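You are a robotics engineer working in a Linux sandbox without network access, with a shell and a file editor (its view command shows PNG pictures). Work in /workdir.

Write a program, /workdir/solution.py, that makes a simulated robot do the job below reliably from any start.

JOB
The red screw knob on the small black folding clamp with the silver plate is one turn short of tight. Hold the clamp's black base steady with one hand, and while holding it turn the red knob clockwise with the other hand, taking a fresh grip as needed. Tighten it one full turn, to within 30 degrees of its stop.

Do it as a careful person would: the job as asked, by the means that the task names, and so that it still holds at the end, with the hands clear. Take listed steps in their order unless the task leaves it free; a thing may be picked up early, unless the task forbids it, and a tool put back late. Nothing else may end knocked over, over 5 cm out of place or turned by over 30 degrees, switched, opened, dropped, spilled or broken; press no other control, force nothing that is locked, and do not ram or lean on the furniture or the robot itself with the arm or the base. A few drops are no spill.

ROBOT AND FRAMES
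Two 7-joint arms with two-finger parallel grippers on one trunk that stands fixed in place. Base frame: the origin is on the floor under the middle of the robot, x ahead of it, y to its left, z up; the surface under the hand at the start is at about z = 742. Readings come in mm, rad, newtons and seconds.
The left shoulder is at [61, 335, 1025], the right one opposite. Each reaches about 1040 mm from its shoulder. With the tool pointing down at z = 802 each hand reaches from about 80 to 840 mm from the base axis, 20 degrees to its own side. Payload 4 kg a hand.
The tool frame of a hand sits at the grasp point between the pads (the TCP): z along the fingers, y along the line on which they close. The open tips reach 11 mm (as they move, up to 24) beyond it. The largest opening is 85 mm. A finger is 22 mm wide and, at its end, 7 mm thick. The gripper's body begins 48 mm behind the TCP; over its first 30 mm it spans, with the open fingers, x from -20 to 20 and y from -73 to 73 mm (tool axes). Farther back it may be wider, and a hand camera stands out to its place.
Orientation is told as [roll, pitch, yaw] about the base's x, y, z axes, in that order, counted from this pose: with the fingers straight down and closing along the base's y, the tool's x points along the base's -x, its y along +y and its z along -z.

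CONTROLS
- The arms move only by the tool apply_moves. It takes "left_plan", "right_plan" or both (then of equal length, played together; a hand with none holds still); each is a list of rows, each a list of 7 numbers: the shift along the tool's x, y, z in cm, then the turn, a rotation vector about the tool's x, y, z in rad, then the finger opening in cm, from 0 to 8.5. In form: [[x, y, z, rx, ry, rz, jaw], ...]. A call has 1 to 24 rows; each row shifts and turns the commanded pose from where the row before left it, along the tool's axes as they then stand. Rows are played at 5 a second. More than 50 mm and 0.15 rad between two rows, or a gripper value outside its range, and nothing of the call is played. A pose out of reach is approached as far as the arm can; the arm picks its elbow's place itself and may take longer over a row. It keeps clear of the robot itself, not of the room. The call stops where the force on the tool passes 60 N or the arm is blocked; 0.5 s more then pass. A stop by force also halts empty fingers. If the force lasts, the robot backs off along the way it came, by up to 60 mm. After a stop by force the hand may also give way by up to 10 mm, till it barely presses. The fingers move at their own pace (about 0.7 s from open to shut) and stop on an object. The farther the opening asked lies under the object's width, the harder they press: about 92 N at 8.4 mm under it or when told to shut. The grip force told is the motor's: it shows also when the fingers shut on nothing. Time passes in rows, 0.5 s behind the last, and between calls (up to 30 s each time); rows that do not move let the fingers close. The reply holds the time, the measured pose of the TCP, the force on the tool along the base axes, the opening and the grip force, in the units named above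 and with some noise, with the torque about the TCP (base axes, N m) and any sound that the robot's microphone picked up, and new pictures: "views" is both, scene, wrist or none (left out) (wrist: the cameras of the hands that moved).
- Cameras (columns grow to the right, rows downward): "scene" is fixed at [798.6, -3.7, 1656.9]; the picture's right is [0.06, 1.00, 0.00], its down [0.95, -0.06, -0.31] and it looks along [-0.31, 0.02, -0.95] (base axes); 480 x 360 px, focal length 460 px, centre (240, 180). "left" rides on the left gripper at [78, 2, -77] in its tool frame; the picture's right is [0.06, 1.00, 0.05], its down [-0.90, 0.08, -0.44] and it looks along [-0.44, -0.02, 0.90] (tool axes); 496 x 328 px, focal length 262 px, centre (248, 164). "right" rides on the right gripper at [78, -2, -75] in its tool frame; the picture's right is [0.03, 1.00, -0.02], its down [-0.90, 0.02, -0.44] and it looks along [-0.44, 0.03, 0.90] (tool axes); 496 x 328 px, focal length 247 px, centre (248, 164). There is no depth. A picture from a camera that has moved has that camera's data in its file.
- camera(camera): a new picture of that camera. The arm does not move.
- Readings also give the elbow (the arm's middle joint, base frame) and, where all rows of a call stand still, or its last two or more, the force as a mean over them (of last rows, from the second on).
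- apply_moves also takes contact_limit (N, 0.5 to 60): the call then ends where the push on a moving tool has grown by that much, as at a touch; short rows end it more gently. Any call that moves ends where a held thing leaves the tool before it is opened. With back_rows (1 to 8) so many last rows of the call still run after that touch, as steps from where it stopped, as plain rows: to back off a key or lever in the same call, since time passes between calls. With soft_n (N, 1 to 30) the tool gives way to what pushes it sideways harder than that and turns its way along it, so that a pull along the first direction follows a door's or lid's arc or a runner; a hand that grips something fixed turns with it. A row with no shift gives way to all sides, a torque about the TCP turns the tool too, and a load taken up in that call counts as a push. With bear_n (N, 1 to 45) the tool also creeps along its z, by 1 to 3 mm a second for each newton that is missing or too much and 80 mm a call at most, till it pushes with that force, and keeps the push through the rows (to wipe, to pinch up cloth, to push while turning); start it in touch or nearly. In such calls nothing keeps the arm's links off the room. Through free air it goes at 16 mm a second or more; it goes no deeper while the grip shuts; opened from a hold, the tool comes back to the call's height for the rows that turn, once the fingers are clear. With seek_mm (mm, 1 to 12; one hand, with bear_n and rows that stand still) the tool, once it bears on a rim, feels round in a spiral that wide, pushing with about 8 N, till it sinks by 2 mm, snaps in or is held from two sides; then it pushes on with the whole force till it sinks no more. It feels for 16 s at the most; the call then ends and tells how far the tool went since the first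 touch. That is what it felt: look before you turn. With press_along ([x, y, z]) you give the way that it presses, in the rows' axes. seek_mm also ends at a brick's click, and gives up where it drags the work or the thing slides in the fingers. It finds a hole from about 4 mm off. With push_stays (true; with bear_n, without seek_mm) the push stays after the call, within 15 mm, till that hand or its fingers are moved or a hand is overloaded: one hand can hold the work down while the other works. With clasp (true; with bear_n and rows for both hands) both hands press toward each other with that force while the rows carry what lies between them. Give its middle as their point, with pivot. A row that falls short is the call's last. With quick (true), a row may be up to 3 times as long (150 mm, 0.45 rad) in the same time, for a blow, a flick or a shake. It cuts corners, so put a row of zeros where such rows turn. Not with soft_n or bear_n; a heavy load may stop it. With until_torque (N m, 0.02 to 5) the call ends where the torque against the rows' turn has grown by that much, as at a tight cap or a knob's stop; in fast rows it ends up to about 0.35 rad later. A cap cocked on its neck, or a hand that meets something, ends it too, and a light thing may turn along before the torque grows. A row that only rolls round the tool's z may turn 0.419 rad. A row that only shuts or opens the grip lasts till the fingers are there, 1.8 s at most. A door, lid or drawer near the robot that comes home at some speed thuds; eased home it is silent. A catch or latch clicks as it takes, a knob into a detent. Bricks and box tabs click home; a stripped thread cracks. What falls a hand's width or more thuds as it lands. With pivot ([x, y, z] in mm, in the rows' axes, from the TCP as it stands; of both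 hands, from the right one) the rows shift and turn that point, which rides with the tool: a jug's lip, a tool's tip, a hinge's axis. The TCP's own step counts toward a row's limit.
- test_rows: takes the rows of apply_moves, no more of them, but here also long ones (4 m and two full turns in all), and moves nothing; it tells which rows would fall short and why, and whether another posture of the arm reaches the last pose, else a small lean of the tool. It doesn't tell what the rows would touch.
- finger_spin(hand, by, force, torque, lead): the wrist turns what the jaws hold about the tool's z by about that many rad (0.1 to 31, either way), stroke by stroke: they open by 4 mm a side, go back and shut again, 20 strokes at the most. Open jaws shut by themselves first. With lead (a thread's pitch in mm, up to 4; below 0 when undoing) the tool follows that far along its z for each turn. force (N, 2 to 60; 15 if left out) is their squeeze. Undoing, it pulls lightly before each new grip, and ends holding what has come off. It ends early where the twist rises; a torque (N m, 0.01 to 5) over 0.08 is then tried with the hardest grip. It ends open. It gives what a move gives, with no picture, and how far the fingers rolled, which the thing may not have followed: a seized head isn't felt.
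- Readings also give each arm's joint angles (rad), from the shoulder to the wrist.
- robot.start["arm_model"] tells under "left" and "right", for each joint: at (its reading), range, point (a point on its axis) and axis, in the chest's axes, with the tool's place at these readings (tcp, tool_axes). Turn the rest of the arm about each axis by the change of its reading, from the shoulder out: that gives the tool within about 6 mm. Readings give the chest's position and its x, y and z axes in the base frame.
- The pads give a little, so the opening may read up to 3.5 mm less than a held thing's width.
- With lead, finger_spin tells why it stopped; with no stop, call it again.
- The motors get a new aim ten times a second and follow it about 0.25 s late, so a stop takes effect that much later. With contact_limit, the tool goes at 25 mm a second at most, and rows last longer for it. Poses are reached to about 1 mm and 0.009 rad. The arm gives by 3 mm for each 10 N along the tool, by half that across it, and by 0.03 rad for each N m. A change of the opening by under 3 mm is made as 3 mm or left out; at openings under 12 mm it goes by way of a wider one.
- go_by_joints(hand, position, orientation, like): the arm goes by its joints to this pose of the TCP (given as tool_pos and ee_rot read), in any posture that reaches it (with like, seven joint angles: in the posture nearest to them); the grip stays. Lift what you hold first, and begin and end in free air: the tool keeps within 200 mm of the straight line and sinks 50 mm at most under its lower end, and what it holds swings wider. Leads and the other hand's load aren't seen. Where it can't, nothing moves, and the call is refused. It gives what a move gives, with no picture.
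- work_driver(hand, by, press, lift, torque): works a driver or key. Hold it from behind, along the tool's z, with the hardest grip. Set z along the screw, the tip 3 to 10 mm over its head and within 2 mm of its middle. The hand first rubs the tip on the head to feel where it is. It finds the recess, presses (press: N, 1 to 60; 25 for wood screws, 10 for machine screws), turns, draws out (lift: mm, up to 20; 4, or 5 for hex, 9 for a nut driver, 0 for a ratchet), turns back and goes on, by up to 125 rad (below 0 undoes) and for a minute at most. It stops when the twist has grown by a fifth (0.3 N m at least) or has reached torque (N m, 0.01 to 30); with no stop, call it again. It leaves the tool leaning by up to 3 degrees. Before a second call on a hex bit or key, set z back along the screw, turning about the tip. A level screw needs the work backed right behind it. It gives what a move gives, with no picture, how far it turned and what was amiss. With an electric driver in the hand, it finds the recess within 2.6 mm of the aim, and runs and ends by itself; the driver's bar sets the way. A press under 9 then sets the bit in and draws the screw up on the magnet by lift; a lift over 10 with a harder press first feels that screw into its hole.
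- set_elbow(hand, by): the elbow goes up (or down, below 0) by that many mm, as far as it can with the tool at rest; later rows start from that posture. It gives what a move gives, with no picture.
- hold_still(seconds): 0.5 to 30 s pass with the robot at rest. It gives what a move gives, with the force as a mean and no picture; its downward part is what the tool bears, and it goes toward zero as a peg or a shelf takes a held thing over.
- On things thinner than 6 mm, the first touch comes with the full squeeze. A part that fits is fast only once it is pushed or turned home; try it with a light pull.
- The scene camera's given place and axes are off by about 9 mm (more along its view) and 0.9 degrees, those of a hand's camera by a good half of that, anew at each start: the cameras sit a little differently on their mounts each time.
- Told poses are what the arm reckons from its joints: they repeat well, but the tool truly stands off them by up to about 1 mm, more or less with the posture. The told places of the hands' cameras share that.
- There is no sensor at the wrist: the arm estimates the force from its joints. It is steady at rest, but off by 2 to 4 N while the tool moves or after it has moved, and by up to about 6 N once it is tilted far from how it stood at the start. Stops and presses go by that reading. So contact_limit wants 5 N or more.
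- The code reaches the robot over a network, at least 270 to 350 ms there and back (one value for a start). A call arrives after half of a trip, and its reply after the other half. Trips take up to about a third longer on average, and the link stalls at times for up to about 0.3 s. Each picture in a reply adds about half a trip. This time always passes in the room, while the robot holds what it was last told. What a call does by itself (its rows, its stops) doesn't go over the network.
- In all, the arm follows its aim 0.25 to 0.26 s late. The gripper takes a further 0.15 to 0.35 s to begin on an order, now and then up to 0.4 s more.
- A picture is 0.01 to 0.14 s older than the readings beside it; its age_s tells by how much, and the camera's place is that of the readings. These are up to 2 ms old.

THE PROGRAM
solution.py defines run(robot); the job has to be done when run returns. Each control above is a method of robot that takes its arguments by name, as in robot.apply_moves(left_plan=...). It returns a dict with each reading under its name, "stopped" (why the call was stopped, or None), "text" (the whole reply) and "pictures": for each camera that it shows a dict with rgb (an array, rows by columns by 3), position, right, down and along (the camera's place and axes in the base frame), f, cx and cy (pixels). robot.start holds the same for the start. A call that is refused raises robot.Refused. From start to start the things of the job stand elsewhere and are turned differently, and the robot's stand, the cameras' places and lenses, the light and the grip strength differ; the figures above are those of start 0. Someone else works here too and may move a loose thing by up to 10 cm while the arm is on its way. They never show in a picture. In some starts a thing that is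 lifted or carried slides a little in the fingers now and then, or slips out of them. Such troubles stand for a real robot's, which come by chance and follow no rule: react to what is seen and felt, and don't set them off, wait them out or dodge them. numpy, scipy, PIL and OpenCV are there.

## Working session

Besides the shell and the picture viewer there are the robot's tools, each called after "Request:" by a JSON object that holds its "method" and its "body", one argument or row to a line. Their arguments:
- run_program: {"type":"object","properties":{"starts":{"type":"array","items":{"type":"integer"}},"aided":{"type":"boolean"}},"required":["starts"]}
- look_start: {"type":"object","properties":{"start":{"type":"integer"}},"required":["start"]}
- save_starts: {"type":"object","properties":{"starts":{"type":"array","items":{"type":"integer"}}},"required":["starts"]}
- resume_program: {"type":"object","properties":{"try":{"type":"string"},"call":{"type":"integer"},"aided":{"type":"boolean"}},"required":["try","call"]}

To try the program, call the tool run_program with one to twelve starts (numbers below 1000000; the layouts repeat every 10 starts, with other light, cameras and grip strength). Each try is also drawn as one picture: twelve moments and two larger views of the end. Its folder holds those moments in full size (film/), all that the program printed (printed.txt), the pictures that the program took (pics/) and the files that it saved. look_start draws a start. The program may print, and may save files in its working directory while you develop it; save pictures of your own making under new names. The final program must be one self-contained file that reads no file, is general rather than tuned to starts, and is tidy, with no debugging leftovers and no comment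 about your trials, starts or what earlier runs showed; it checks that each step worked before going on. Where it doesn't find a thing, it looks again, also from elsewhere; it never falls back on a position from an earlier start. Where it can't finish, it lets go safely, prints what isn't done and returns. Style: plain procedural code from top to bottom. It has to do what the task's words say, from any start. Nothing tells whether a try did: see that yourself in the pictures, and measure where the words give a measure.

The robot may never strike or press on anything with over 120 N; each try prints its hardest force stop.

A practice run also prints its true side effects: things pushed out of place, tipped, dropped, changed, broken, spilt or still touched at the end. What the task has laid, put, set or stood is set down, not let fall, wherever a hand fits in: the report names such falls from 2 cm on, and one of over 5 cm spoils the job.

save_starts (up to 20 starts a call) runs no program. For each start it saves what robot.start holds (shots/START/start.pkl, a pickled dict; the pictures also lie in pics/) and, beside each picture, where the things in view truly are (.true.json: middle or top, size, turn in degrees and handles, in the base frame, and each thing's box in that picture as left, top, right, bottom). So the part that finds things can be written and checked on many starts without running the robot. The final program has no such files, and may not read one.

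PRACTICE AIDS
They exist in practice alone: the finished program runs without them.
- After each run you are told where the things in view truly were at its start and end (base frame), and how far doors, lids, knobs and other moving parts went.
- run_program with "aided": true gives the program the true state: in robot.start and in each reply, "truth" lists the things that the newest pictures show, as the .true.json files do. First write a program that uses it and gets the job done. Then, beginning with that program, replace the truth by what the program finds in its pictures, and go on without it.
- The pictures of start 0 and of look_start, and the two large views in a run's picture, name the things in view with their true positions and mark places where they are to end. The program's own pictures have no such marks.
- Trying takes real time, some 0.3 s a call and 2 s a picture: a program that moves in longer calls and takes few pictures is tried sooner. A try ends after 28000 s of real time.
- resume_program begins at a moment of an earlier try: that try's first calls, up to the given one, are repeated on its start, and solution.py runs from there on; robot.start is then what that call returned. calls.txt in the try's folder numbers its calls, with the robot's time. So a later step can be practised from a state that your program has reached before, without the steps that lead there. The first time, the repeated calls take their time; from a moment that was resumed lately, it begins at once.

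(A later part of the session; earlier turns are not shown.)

View /workdir/pics/sheet0.png

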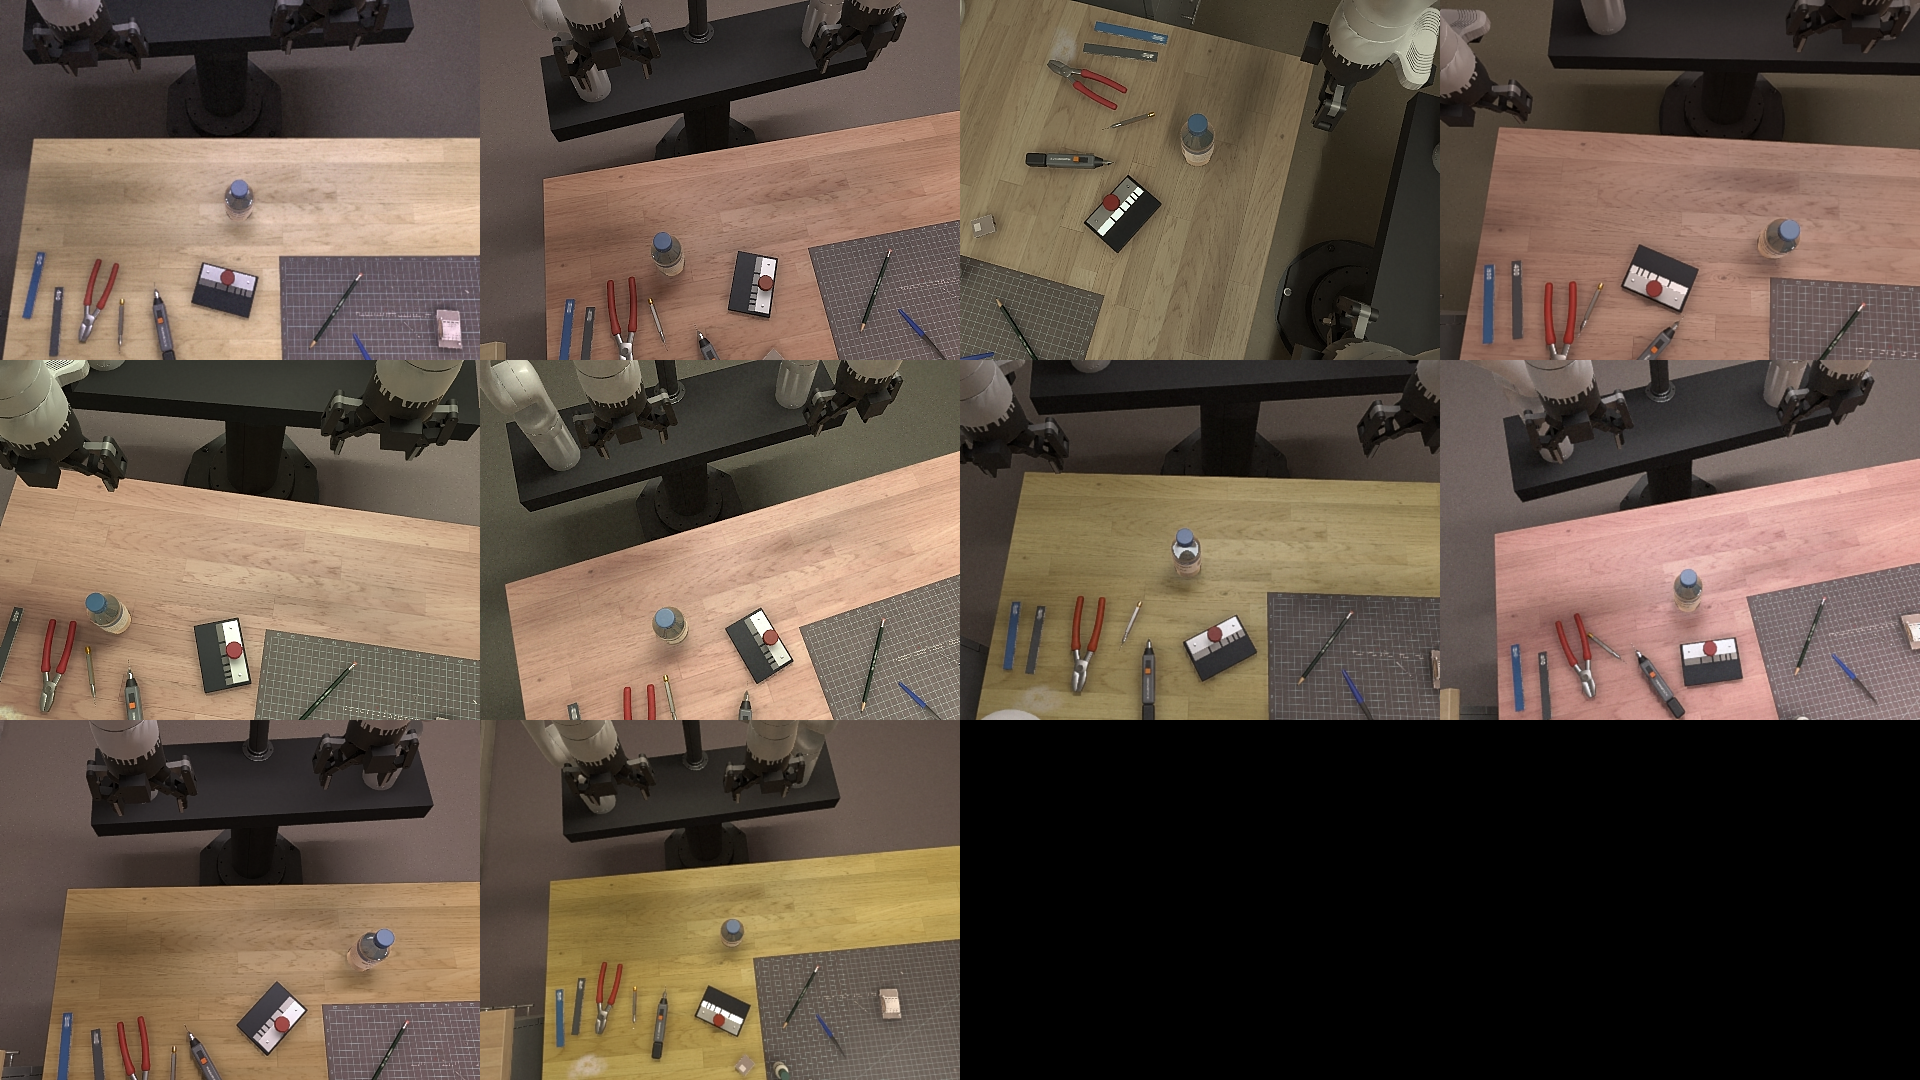

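View /workdir/pics/sheet1.png

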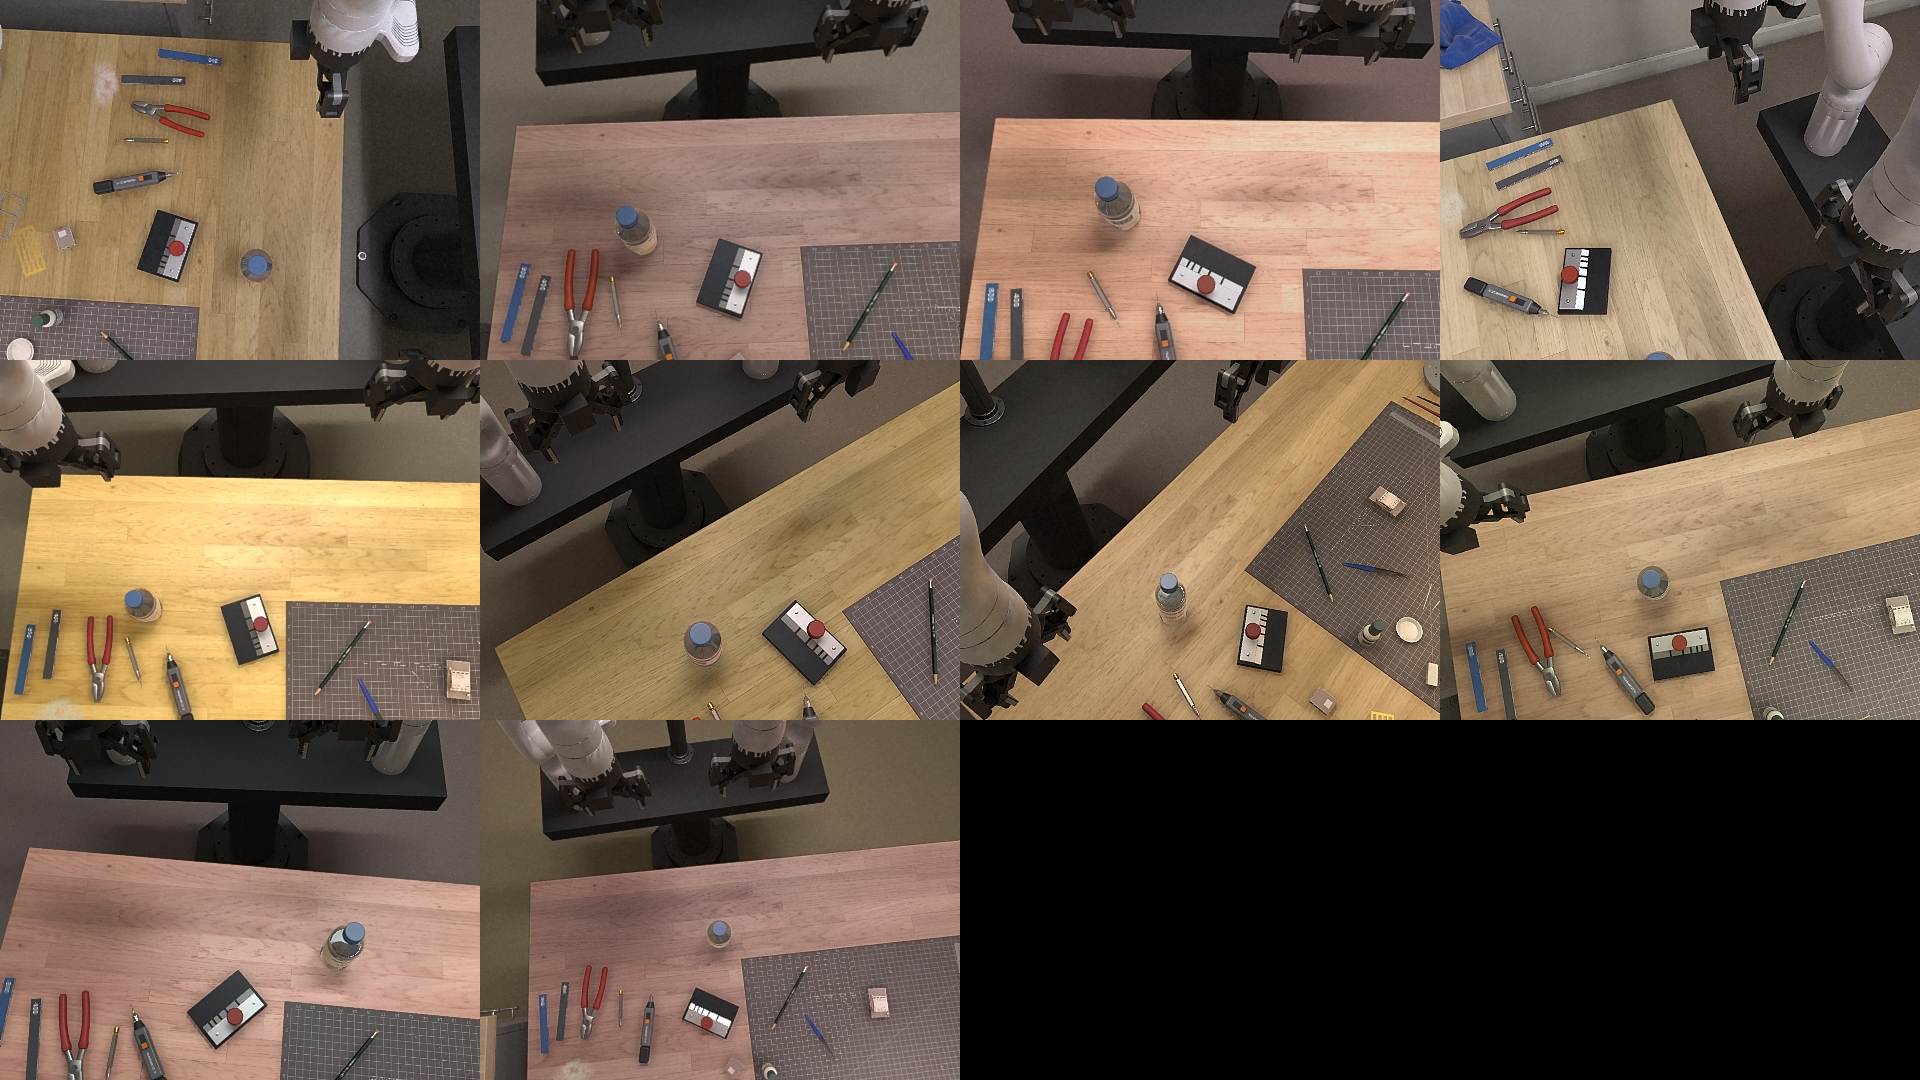

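Request:
{"method": "look_start", "body": {
  "start": 9
}}

```text
time: 0.0
left_tool_pos: [359.2, 110.6, 1159.3]
left_ee_rot: [0.0, 0.0, -0.002]
left_force: [0.0, 0.0, 0.0]
left_moment: [0.0, 0.0, 0.0]
left_width: 85.1
left_grip_force: 0.1
left_joint angles: [0.627, 0.138, -0.003, 1.346, 0.002, 1.658, 2.513]
left_elbow: [110.0, 300.1, 1442.0]
right_tool_pos: [340.9, -158.8, 1184.6]
right_ee_rot: [0.0, 0.0, 0.0]
right_force: [0.0, 0.0, 0.0]
right_moment: [0.0, 0.0, 0.0]
right_width: 85.1
right_grip_force: 0.1
right_joint angles: [0.527, 0.044, -0.017, 1.37, 0.0, 1.728, 2.597]
right_elbow: [79.1, -325.0, 1444.9]
chest position: [0.2, 0.0, 1024.8]
chest axes: [[1.0, 0.0, 0.0], [0.0, 1.0, 0.0], [0.0, 0.0, 1.0]]
pictures: runs/002_start9/pics/000_scene.png, runs/002_start9/pics/000_right.png, runs/002_start9/pics/000_left.png
```

```bash
cd /workdir; mkdir -p dev; cat > dev/base.py <<'EOF'
import numpy as np, cv2, pickle
from scipy.spatial.transform import Rotation as Rot
DOWN = np.diag([-1.0, 1.0, -1.0])
def pose(st, hand):
    return np.array(st[hand+'_tool_pos'], float), Rot.from_euler('xyz', st[hand+'_ee_rot']).as_matrix() @ DOWN
def ori(r,p,y): return Rot.from_euler('xyz',[r,p,y]).as_matrix() @ DOWN
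def rows_to(p0,R0,p1,R1,jaw,step=40,turn=0.13):
    rv = Rot.from_matrix(R0.T@R1).as_rotvec()
    n = max(1,int(np.ceil(max(np.linalg.norm(p1-p0)/step, np.linalg.norm(rv)/turn))))
    rows=[];R=R0
    for i in range(n):
        rows.append([*map(float,R.T@(p1-p0)/n/10),*map(float,rv/n),jaw/10]); R=R@Rot.from_rotvec(rv/n).as_matrix()
    return rows
def move(robot,st,hand,p,R,jaw,step=40,**kw):
    rows=rows_to(*pose(st,hand),np.array(p,float),R,jaw,step)
    for i in range(0,len(rows),24):
        st=robot.apply_moves(**{hand+'_plan':rows[i:i+24]},**kw)
        if st['stopped']: print('stopped',st['stopped']);break
    q,Q=pose(st,hand)
    print(hand,'t',st['time'],'err',np.round(q-p,1),np.round(Rot.from_matrix(Q@R.T).as_rotvec(),3),'F',st[hand+'_force'],st[hand+'_joint angles'])
    return st
def thing(st,name):
    t=st['truth']
    t=t if isinstance(t,list) else t['things']
    return [o for o in t if o['name']==name][0]
EOF
cp dev/base.py solution.py; cat >> solution.py <<'EOF'
def run(robot):
    st=robot.start
    print(st['truth'])
    c=thing(st,'folding clamp'); k=np.array(thing(st,'folding clamp screw')['centre'])
    R=ori(0,0,0)
    st=move(robot,st,'left',k+[0,0,230],R,85,views='both')
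    print(st['text'])
    st=move(robot,st,'left',k+[0,0,100],R,85,views='both')
    st=move(robot,st,'left',k+[0,0,40],R,85,views='wrist')
    st=move(robot,st,'left',k+[-30,0,50],ori(0,-0.7,0),85,views='wrist')
    st=move(robot,st,'left',[620,100,1100],R,34,views='wrist')
    Rr=ori(0,0,np.pi/2)@Rot.from_euler('y',-1.1).as_matrix()
    print(Rr)
    st=move(robot,st,'right',[620,-120,1200],Rr,85,views='both')
    st=move(robot,st,'left',[620,100,1100],ori(0,0,-np.pi/2),34)
    robot.camera(camera='right')
    st=move(robot,st,'left',[620,100,1100],ori(0,0,-np.pi/2),0)
    robot.camera(camera='right')
    st=move(robot,st,'left',[620,100,1100],ori(0,0,-np.pi/2),85)
    print(robot.camera(camera='right')['text'])
    print(robot.test_rows(left_plan=[[-50,0,0,0,0,0,8.5]]))
    print(robot.test_rows(left_plan=[[-5,0,0,0,0,0,8.5]]))
    print(robot.test_rows(left_plan=[[-25,0,0,0,0,0,8.5]])['text'])
EOF
```

```text
(no output)
```

Request:
{"method": "run_program", "body": {
  "starts": [4],
  "aided": true
}}

```text
start 4: the program ran to its end; ended at 26 s after 15 calls; force stops 0; side effects: none; picture: runs/003_start4/film.png
truly, at the start (base frame, mm): folding clamp middle [668.0, -17.0, 741.0], turned 16.0 degrees; folding clamp screw middle [662.0, 3.0, 760.0], turned to 720.0 degrees (shut 0.0, open 1080.0); water bottle cap middle [623.0, -212.0, 867.0], turned -104.0 degrees; water bottle middle [623.0, -212.0, 799.0], turned -104.0 degrees; micro drill chuck middle [716.0, -170.0, 738.0], turned to -0.0 degrees (shut 0.0, open 360.0); pin vice middle [724.0, -237.0, 731.0], turned 18.0 degrees; pliers middle [711.0, -310.0, 734.0], turned 1.0 degrees; micro drill switch middle [765.0, -155.0, 754.0], slid to -0.0 (shut 0.0, open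 14.0); sanding stick middle [683.0, -394.0, 730.0], turned -5.0 degrees; folding clamp plate middle [662.0, 2.0, 742.0], slid to 1.9 (shut 0.0, open 3.0); cordless micro drill middle [771.0, -154.0, 738.0], turned -73.0 degrees; sanding stick middle [710.0, -444.0, 730.0], turned -6.0 degrees; pencil middle [728.0, 156.0, 733.0], turned -41.0 degrees
truly, at the end (base frame, mm): folding clamp middle [668.0, -17.0, 741.0], turned 16.0 degrees; folding clamp screw middle [662.0, 3.0, 760.0], turned to 720.0 degrees (shut 0.0, open 1080.0); water bottle cap middle [623.0, -212.0, 867.0], turned -104.0 degrees; folding clamp plate middle [662.0, 2.0, 742.0], slid to 1.9 (shut 0.0, open 3.0); water bottle middle [623.0, -212.0, 799.0], turned -104.0 degrees; pencil middle [728.0, 156.0, 733.0], turned -41.0 degrees; glue bottle cap middle [879.0, 73.0, 796.0], turned -108.0 degrees; curved tweezers leg middle [815.0, 204.0, 734.0], turned to -0.0 degrees (shut 0.0, open 3.0); curved tweezers middle [830.0, 211.0, 731.0], turned 24.0 degrees; glue bottle middle [879.0, 73.0, 769.0], turned -108.0 degrees; micro drill chuck middle [716.0, -170.0, 738.0], turned to -0.0 degrees (shut 0.0, open 360.0); micro drill switch middle [765.0, -155.0, 754.0], slid to -0.0 (shut 0.0, open 14.0)
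truly, parts that move: folding clamp screw turns from 0 (shut) to 1080 (open) degrees: 720 at the start, 720 to 720 on the way, 720 at the end; micro drill chuck turns from 0 (shut) to 360 (open) degrees: -0 at the start, -0 to -0 on the way, -0 at the end; micro drill switch slides from 0 (shut) to 14 (open) mm: -0 at the start, -0 to -0 on the way, -0 at the end; folding clamp plate slides from 0 (shut) to 3 (open) mm: 1.9 at the start, 1.9 to 1.9 on the way, 1.9 at the end; curved tweezers leg turns from 0 (shut) to 3 (open) degrees: -0 at the start, -0 to -0 on the way, -0 at the end
ad; no clear posture reaches the last pose from here; it does with the tool turned by [-0.157, -0.209, 0.0] rad about the base axes)', 'left hand would fall short': 'row 1 (row 1: joint 6, 7 at its end (1 is at the shoulder); short by 47.0 mm and 0.0 rad; no clear posture reaches the last pose from here; it does with the tool turned by [-0.157, -0.209, 0.0] rad about the base axes)', 'truth': [{'name': 'folding clamp', 'centre': [668.0, -17.0, 741.0], 'size': [116.0, 81.0, 29.0], 'yaw': 16.0, 'tilt': 0, 'foot_top_z': [727.0, 756.0]}, {'name': 'folding clamp screw', 'centre': [662.0, 3.0, 760.0], 'handles': [[662.0, 3.0, 762.0]], 'moves': 'turns', 'axis': [0.0, 0.0, -1.0], 'pivot': [662.0, 3.0, 760.0], 'now': 720.0, 'shut_open': [0.0, 1080.0]}, {'name': 'water bottle cap', 'centre': [623.0, -212.0, 867.0], 'size': [29.0, 29.0, 15.0], 'yaw': -104.0, 'tilt': 0, 'foot_top_z': [859.0, 874.0]}, {'name': 'folding clamp plate', 'centre': [662.0, 2.0, 742.0], 'moves': 'slides', 'axis': [0.0, 0.0, -1.0], 'now': 1.9, 'shut_open': [0.0, 3.0]}, {'name': 'water bottle', 'centre': [623.0, -212.0, 799.0], 'size': [53.0, 53.0, 144.0], 'yaw': -104.0, 'tilt': 0, 'foot_top_z': [727.0, 871.0]}, {'name': 'pencil',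 'centre': [728.0, 156.0, 733.0], 'size': [180.0, 8.0, 7.0], 'yaw': -41.0, 'tilt': 0, 'foot_top_z': [730.0, 736.0]}, {'name': 'glue bottle cap', 'centre': [879.0, 73.0, 796.0], 'size': [20.0, 20.0, 32.0], 'yaw': -108.0, 'tilt': 0, 'foot_top_z': [780.0, 812.0]}, {'name': 'curved tweezers leg', 'centre': [815.0, 204.0, 734.0], 'moves': 'turns', 'axis': [-0.4, 0.92, 0.0], 'pivot': [776.0, 187.0, 732.0], 'now': -0.0, 'shut_open': [0.0, 3.0]}, {'name': 'curved tweezers', 'centre': [830.0, 211.0, 731.0], 'size': [137.0, 12.0, 2.0], 'yaw': 24.0, 'tilt': 0, 'foot_top_z': [730.0, 732.0]}, {'name': 'glue bottle', 'centre': [879.0, 73.0, 769.0], 'size': [29.0, 29.0, 79.0], 'yaw': -108.0, 'tilt': 0, 'foot_top_z': [730.0, 809.0]}, {'name': 'micro drill chuck', 'centre': [716.0, -170.0, 738.0], 'moves': 'turns', 'axis': [-0.96, -0.29, 0.0], 'pivot': [716.0, -170.0, 738.0], 'now': -0.0, 'shut_open': [0.0, 360.0]}, {'name': 'micro drill switch', 'centre': [765.0, -155.0, 754.0], 'handles': [[765.0, -155.0, 755.0]], 'moves': 'slides', 'axis': [-0.96, -0.29, 0.0], 'now': -0.0, 'shut_open': [0.0, 14.0]}], 'pictures': {}}
left hand would fall short: row 1 (row 1: joint 6, 7 at its end (1 is at the shoulder); short by 247.0 mm and 0.0 rad; no clear posture reaches the last pose from here)
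```

```bash
cd /workdir; cut -c1-330 runs/003_start4/printed.txt; ls runs/003_start4 runs/003_start4/*/; cat runs/003_start4/calls.txt | cut -c1-200
cat > dev/sheet.py <<'EOF'
import sys,cv2,numpy as np
out,cols,scale=sys.argv[1],int(sys.argv[2]),float(sys.argv[3])
ims=[cv2.resize(cv2.imread(f),None,fx=scale,fy=scale,interpolation=cv2.INTER_CUBIC if scale>1 else cv2.INTER_AREA) for f in sys.argv[4:]]
h=max(i.shape[0] for i in ims);w=max(i.shape[1] for i in ims)
S=np.zeros((h*((len(ims)+cols-1)//cols),w*cols,3),np.uint8)
for n,i in enumerate(ims): S[n//cols*h:n//cols*h+i.shape[0],n%cols*w:n%cols*w+i.shape[1]]=i
cv2.imwrite(out,S)
EOF
```

```text
[{'name': 'folding clamp', 'centre': [668.0, -17.0, 741.0], 'size': [116.0, 81.0, 29.0], 'yaw': 16.0, 'tilt': 0, 'foot_top_z': [727.0, 756.0]}, {'name': 'folding clamp screw', 'centre': [662.0, 3.0, 760.0], 'handles': [[662.0, 3.0, 762.0]], 'moves': 'turns', 'axis': [0.0, 0.0, -1.0], 'pivot': [662.0, 3.0, 760.0], 'now': 720.0, '
left t 3.8 err [-1.8  0.6 -0.6] [-0.002 -0.004 -0.   ] F [-1.1, -0.7, 1.0] [0.49, 1.189, -0.698, 0.035, 0.689, 1.922, 2.628]
time: 3.8
left_tool_pos: [660.2, 3.6, 989.4]
left_ee_rot: [-0.002, -0.004, 0.0]
left_force: [-1.1, -0.7, 1.0]
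left_moment: [0.01, -0.21, -0.07]
left_width: 85.3
left_grip_force: 0.1
left_joint angles: [0.49, 1.189, -0.698, 0.035, 0.689, 1.922, 2.628]
left_elbow: [405.9, 153.0, 1185.9]
right_tool_pos: [498.5, -216.5, 1036.7]
right_ee_rot: [0.0, -0.002, 0.0]
right_force: [-0.2, -0.5, -0.2]
right_moment: [0.05, 0.11, -0.19]
right_width: 85.3
right_grip_force: 0.1
right_joint angles: [-0.3, 0.494, -0.888, 1.428, 0.382, 1.398, 2.55]
right_elbow: [244.0, -395.1, 1397.0]
left joints allow a turn about the tool's z of: [0.0, 0.0]
chest position: [-0.1, -0.0, 1024.9]
chest axes: [[1.0, 0.0, 0.0], [0.0, 1.0, 0.0], [0.0, 0.0, 1.0]]
left t 6.0 err [ 1.1 -0.8  0.8] [ 0.002  0.005 -0.   ] F [0.6, 1.4, -0.8] [0.344, 1.175, -0.667, 0.581, 0.607, 1.499, 2.45]
left t 7.5 err [ 0.2 -0.3 -1. ] [ 0.002  0.002 -0.   ] F [0.0, -0.4, -1.2] [0.325, 1.225, -0.649, 0.684, 0.62, 1.361, 2.416]
left t 10.0 err [0.3 0.6 0.7] [-0.004 -0.005 -0.   ] F [1.7, 1.2, 0.2] [0.899, 0.855, 0.288, 1.696, 1.279, 0.26, 1.171]
left t 13.3 err [1.1 0.3 0.2] [-0.003  0.003 -0.002] F [0.5, 1.3, -0.3] [0.298, 0.852, -0.433, 0.414, 0.337, 1.909, 2.663]
[[-1.00718572e-16 -1.00000000e+00  1.97887786e-16]
 [-4.53596121e-01  2.22044605e-16  8.91207360e-01]
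 [-8.91207360e-01  0.00000000e+00 -4.53596121e-01]]
right t 17.3 err [-34.9 -26.1 -44.5] [-0.223  0.23  -0.384] F [-0.9, -0.5, -1.8] [-0.19, 1.501, -2.906, 1.351, 1.686, 2.046, 3.058]
left t 20.4 err [-0.7 -0.2 -1.2] [ 0.002 -0.005  0.971] F [0.8, -1.9, 1.0] [0.19, 0.997, -1.48, 0.436, 1.234, 2.049, 3.061]
left t 22.5 err [-1.7  0.  -1.3] [-0.003 -0.001  0.946] F [-0.7, -2.0, 0.0] [0.178, 0.997, -1.487, 0.456, 1.223, 2.042, 3.074]
left t 24.5 err [-2.9 -0.4 -2. ] [-0.006 -0.009  0.929] F [-1.1, -1.0, -0.3] [0.166, 1.007, -1.56, 0.485, 1.283, 2.051, 3.065]
taken
{'stopped': None, 'text': 'left hand would fall short: row 1 (row 1: joint 6, 7 at its end (1 is at the shoulder); short by 497.0 mm and 0.0 rad; no clear posture reaches the last pose from here)', 'left hand would fall short': 'row 1 (row 1: joint 6, 7 at its end (1 is at the shoulder); short by 497.0 mm and 0.0 rad; no clear p
{'stopped': None, 'text': 'left hand would fall short: row 1 (row 1: joint 6, 7 at its end (1 is at the shoulder); short by 47.0 mm and 0.0 rad; no clear posture reaches the last pose from here; it does with the tool turned by [-0.157, -0.209, 0.0] rad about the base axes)', 'left hand would fall short': 'row 1 (row 1: joint 6, 
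left hand would fall short: row 1 (row 1: joint 6, 7 at its end (1 is at the shoulder); short by 247.0 mm and 0.0 rad; no clear posture reaches the last pose from here)
runs/003_start4:
calls.txt
film
film.png
pics
printed.txt
solution.py

runs/003_start4/film/:
00_0s.png
01_4s.png
02_4s.png
03_6s.png
04_6s.png
05_13s.png
06_13s.png
07_17s.png
08_17s.png
09_22s.png
10_22s.png
11_26s.png

runs/003_start4/pics/:
000_left.json
000_left.png
000_right.json
000_right.png
000_scene.json
000_scene.png
001_left.json
001_left.png
001_scene.json
001_scene.png
002_left.json
002_left.png
002_scene.json
002_scene.png
003_left.json
003_left.png
004_left.json
004_left.png
005_left.json
005_left.png
007_right.json
007_right.png
007_scene.json
007_scene.png
009_right.json
009_right.png
012_right.json
012_right.png
014_right.json
014_right.png
1 3.8 s apply_moves
2 6.0 s apply_moves
3 7.5 s apply_moves
4 10.0 s apply_moves
5 13.3 s apply_moves
6 17.3 s apply_moves
7 20.4 s apply_moves
8 20.8 s camera
9 22.5 s apply_moves
10 22.8 s camera
11 24.5 s apply_moves
12 24.8 s camera
13 25.3 s test_rows
14 25.7 s test_rows
15 26.0 s test_rows
```

View /workdir/runs/003_start4/film.png

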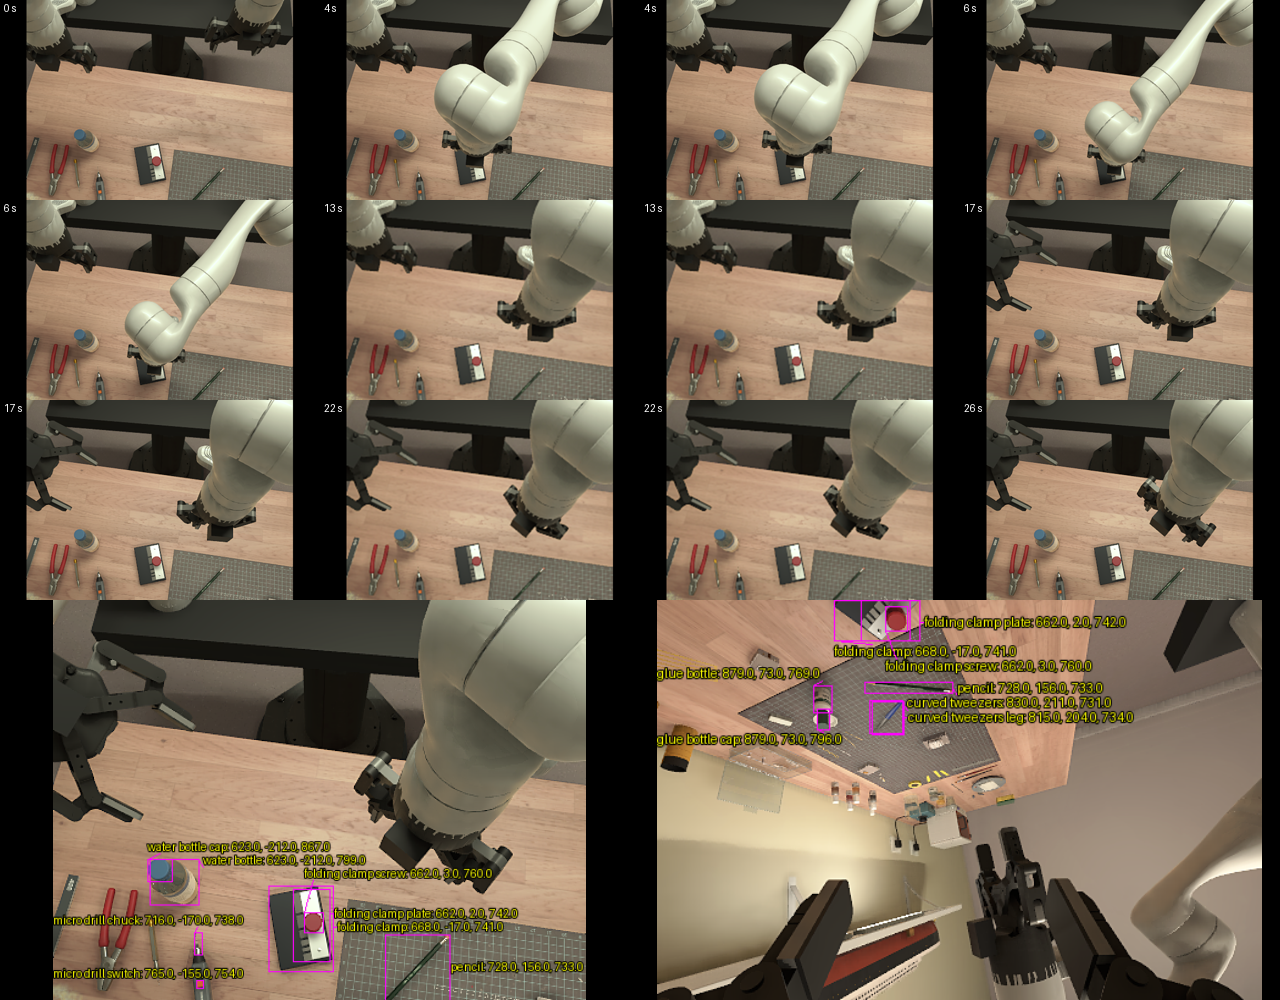

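```bash
cd /workdir; P=runs/003_start4/pics; python3 dev/sheet.py pics/a.png 2 1.7 $P/002_left.png $P/003_left.png $P/004_left.png $P/007_right.png $P/012_right.png $P/014_right.png
```

```text
(no output)
```

View /workdir/pics/a.png

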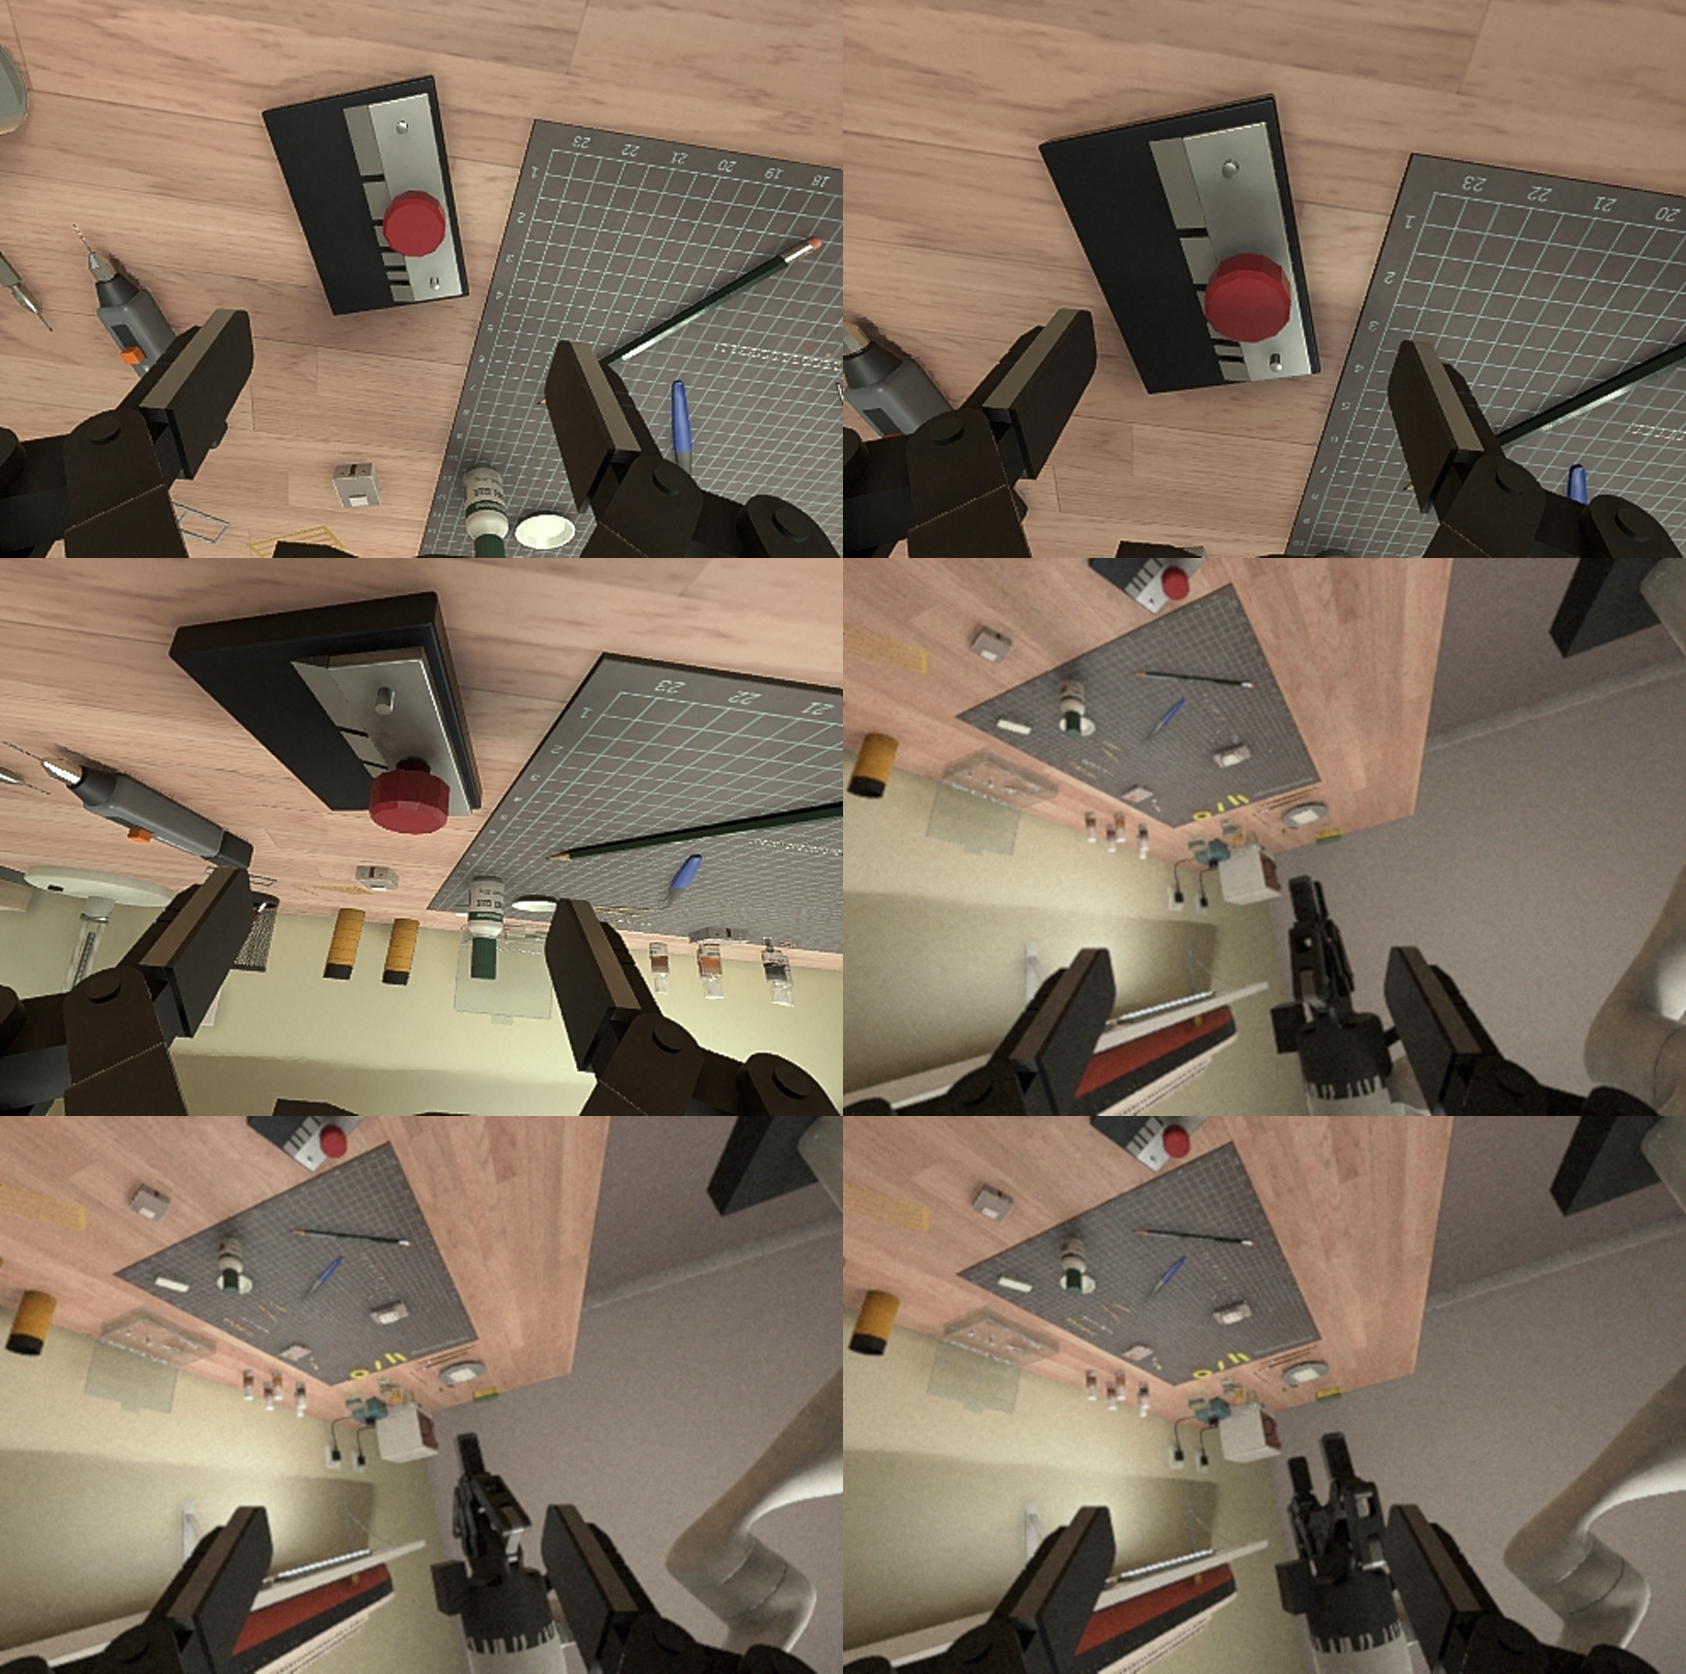

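```bash
cd /workdir; cat > dev/fitgeom.py <<'EOF'
import json,numpy as np
from scipy.optimize import least_squares
from scipy.spatial.transform import Rotation as Rot
P='runs/003_start4/pics/'
cams=[json.load(open(P+f'00{i}_left.json')) for i in (2,3,4)]
off=[(0,0),(843,0),(0,558)]
obs={ # sheet pixels
'b1':[(263,113),(1039,147),(170,655)],'b2':[(433,77),(1275,98),(437,624)],'b3':[(468,295),(1320,372),(480,808)],'b4':[(334,315),(1149,393),(331,811)],
'p1':[(343,108),(1149,141),(290,661)],'p2':[(428,94),(1266,123),(423,657)],'p3':[(462,293),(1312,372),(472,811)],
'pin1':[(402,127),(1231,170),(384,706)],'pin2':[(435,285),(1276,364),None],
'ktop':[(414,227),(1248,309),(409,818)]}
names=list(obs)
def proj(c,X,d):
    M=np.array([c['right'],c['down'],c['along']]);Y=Rot.from_rotvec(d[3:]).apply(M@(X-c['position'])-d[:3])
    return np.array([c['cx'],c['cy']])+c['f']*Y[:2]/Y[2]
def res(x):
    r=[*(x[:3]/5*.5),*(x[3:6]/0.009*.5)]
    for n,name in enumerate(names):
        for c,o,f in zip(cams,obs[name],off):
            if o: r+=list(proj(c,x[6+3*n:9+3*n],x[:6])-(np.array(o)-f+.5)/1.7)
    return np.array(r)
s=least_squares(res,np.r_[np.zeros(6),np.tile([668,-17,741.],len(names))])
print(s.x[:6].round(3),np.abs(s.fun).max())
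Rz=Rot.from_euler('z',16,degrees=True).as_matrix()
for n,name in enumerate(names): print(name,((s.x[6+3*n:9+3*n]-[668,-17,727])@Rz/(116/120)).round(1))
c=cams[1];d=(s.x[-3:]-c['position'])@c['along'];print('knob diam',86/1.7*d/c['f']/(116/120))
EOF
python3 dev/fitgeom.py
cat > dev/kin.py <<'EOF'
TIP = 24.0
def hand_balls(jaw):
    half = jaw / 2
    balls = [[0, 0, -70, 34], [0, 0, -100, 42], [0, 0, -135, 48], [0, 0, -180, 50], [0, 0, -225, 54],
             [0, 0, -270, 66], [0, 0, -310, 72], [-42, 0, -97, 30], [78, 0, -77, 24], [55, 0, -100, 22]]
    for side in (-1, 1):
        balls += [[0, side * (half + 3), 12, 14], [0, side * (half + 5), -6, 15], [0, side * (half + 15), -26, 20],
                  [0, side * (half / 2 + 31), -48, 25], [0, side * 44, -72, 27], [55, side * 25, -165, 32]]
    return np.array(balls, float)
EOF
cat > dev/ov.py <<'EOF'
exec(open('dev/base.py').read());exec(open('dev/kin.py').read())
import json
P='runs/003_start4/pics/'
out=[]
for f,p,R,j in (('007_right',[621.1,100.3,1100.2],ori(0,0,0),34),('007_scene',[621.1,100.3,1100.2],ori(0,0,0),34),('012_right',[618.3,100,1098.7],ori(0,0,-np.pi/2+.946),0)):
    c=json.load(open(P+f+'.json'));im=cv2.resize(cv2.imread(P+f+'.png'),None,fx=3,fy=3,interpolation=cv2.INTER_CUBIC)
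    im=(255*(im/255.)**.6).astype(np.uint8)
    M=np.array([c['right'],c['down'],c['along']])
    for b in hand_balls(j):
        Y=M@(R@b[:3]+p-c['position']);u=3*(np.array([c['cx'],c['cy']])+c['f']*Y[:2]/Y[2])
        cv2.circle(im,tuple(int(a) for a in u),int(3*c['f']*b[3]/Y[2]),(0,255,0),1)
    out.append(im[-600:,600:1150] if 'right' in f else im[130:730,-550:])
cv2.imwrite('pics/a.png',np.hstack(out))
EOF
python3 dev/ov.py
```

```text
[-2.860e-01  3.121e+00  2.750e-01  1.000e-03 -0.000e+00  5.000e-03] 0.9365791729680382
b1 [-57.2 -42.8  11.1]
b2 [-58.1  38.3  11.6]
b3 [57.6 38.5 10.7]
b4 [ 57.5 -41.5  11.6]
p1 [-53.   -4.7  13.9]
p2 [-52.1  34.2  16.2]
p3 [53.9 35.1 14.1]
pin1 [-41.4  20.9  22.5]
pin2 [44.3 21.1 17.1]
ktop [-0.6 19.4 40.4]
knob diam 28.063803252467405
```

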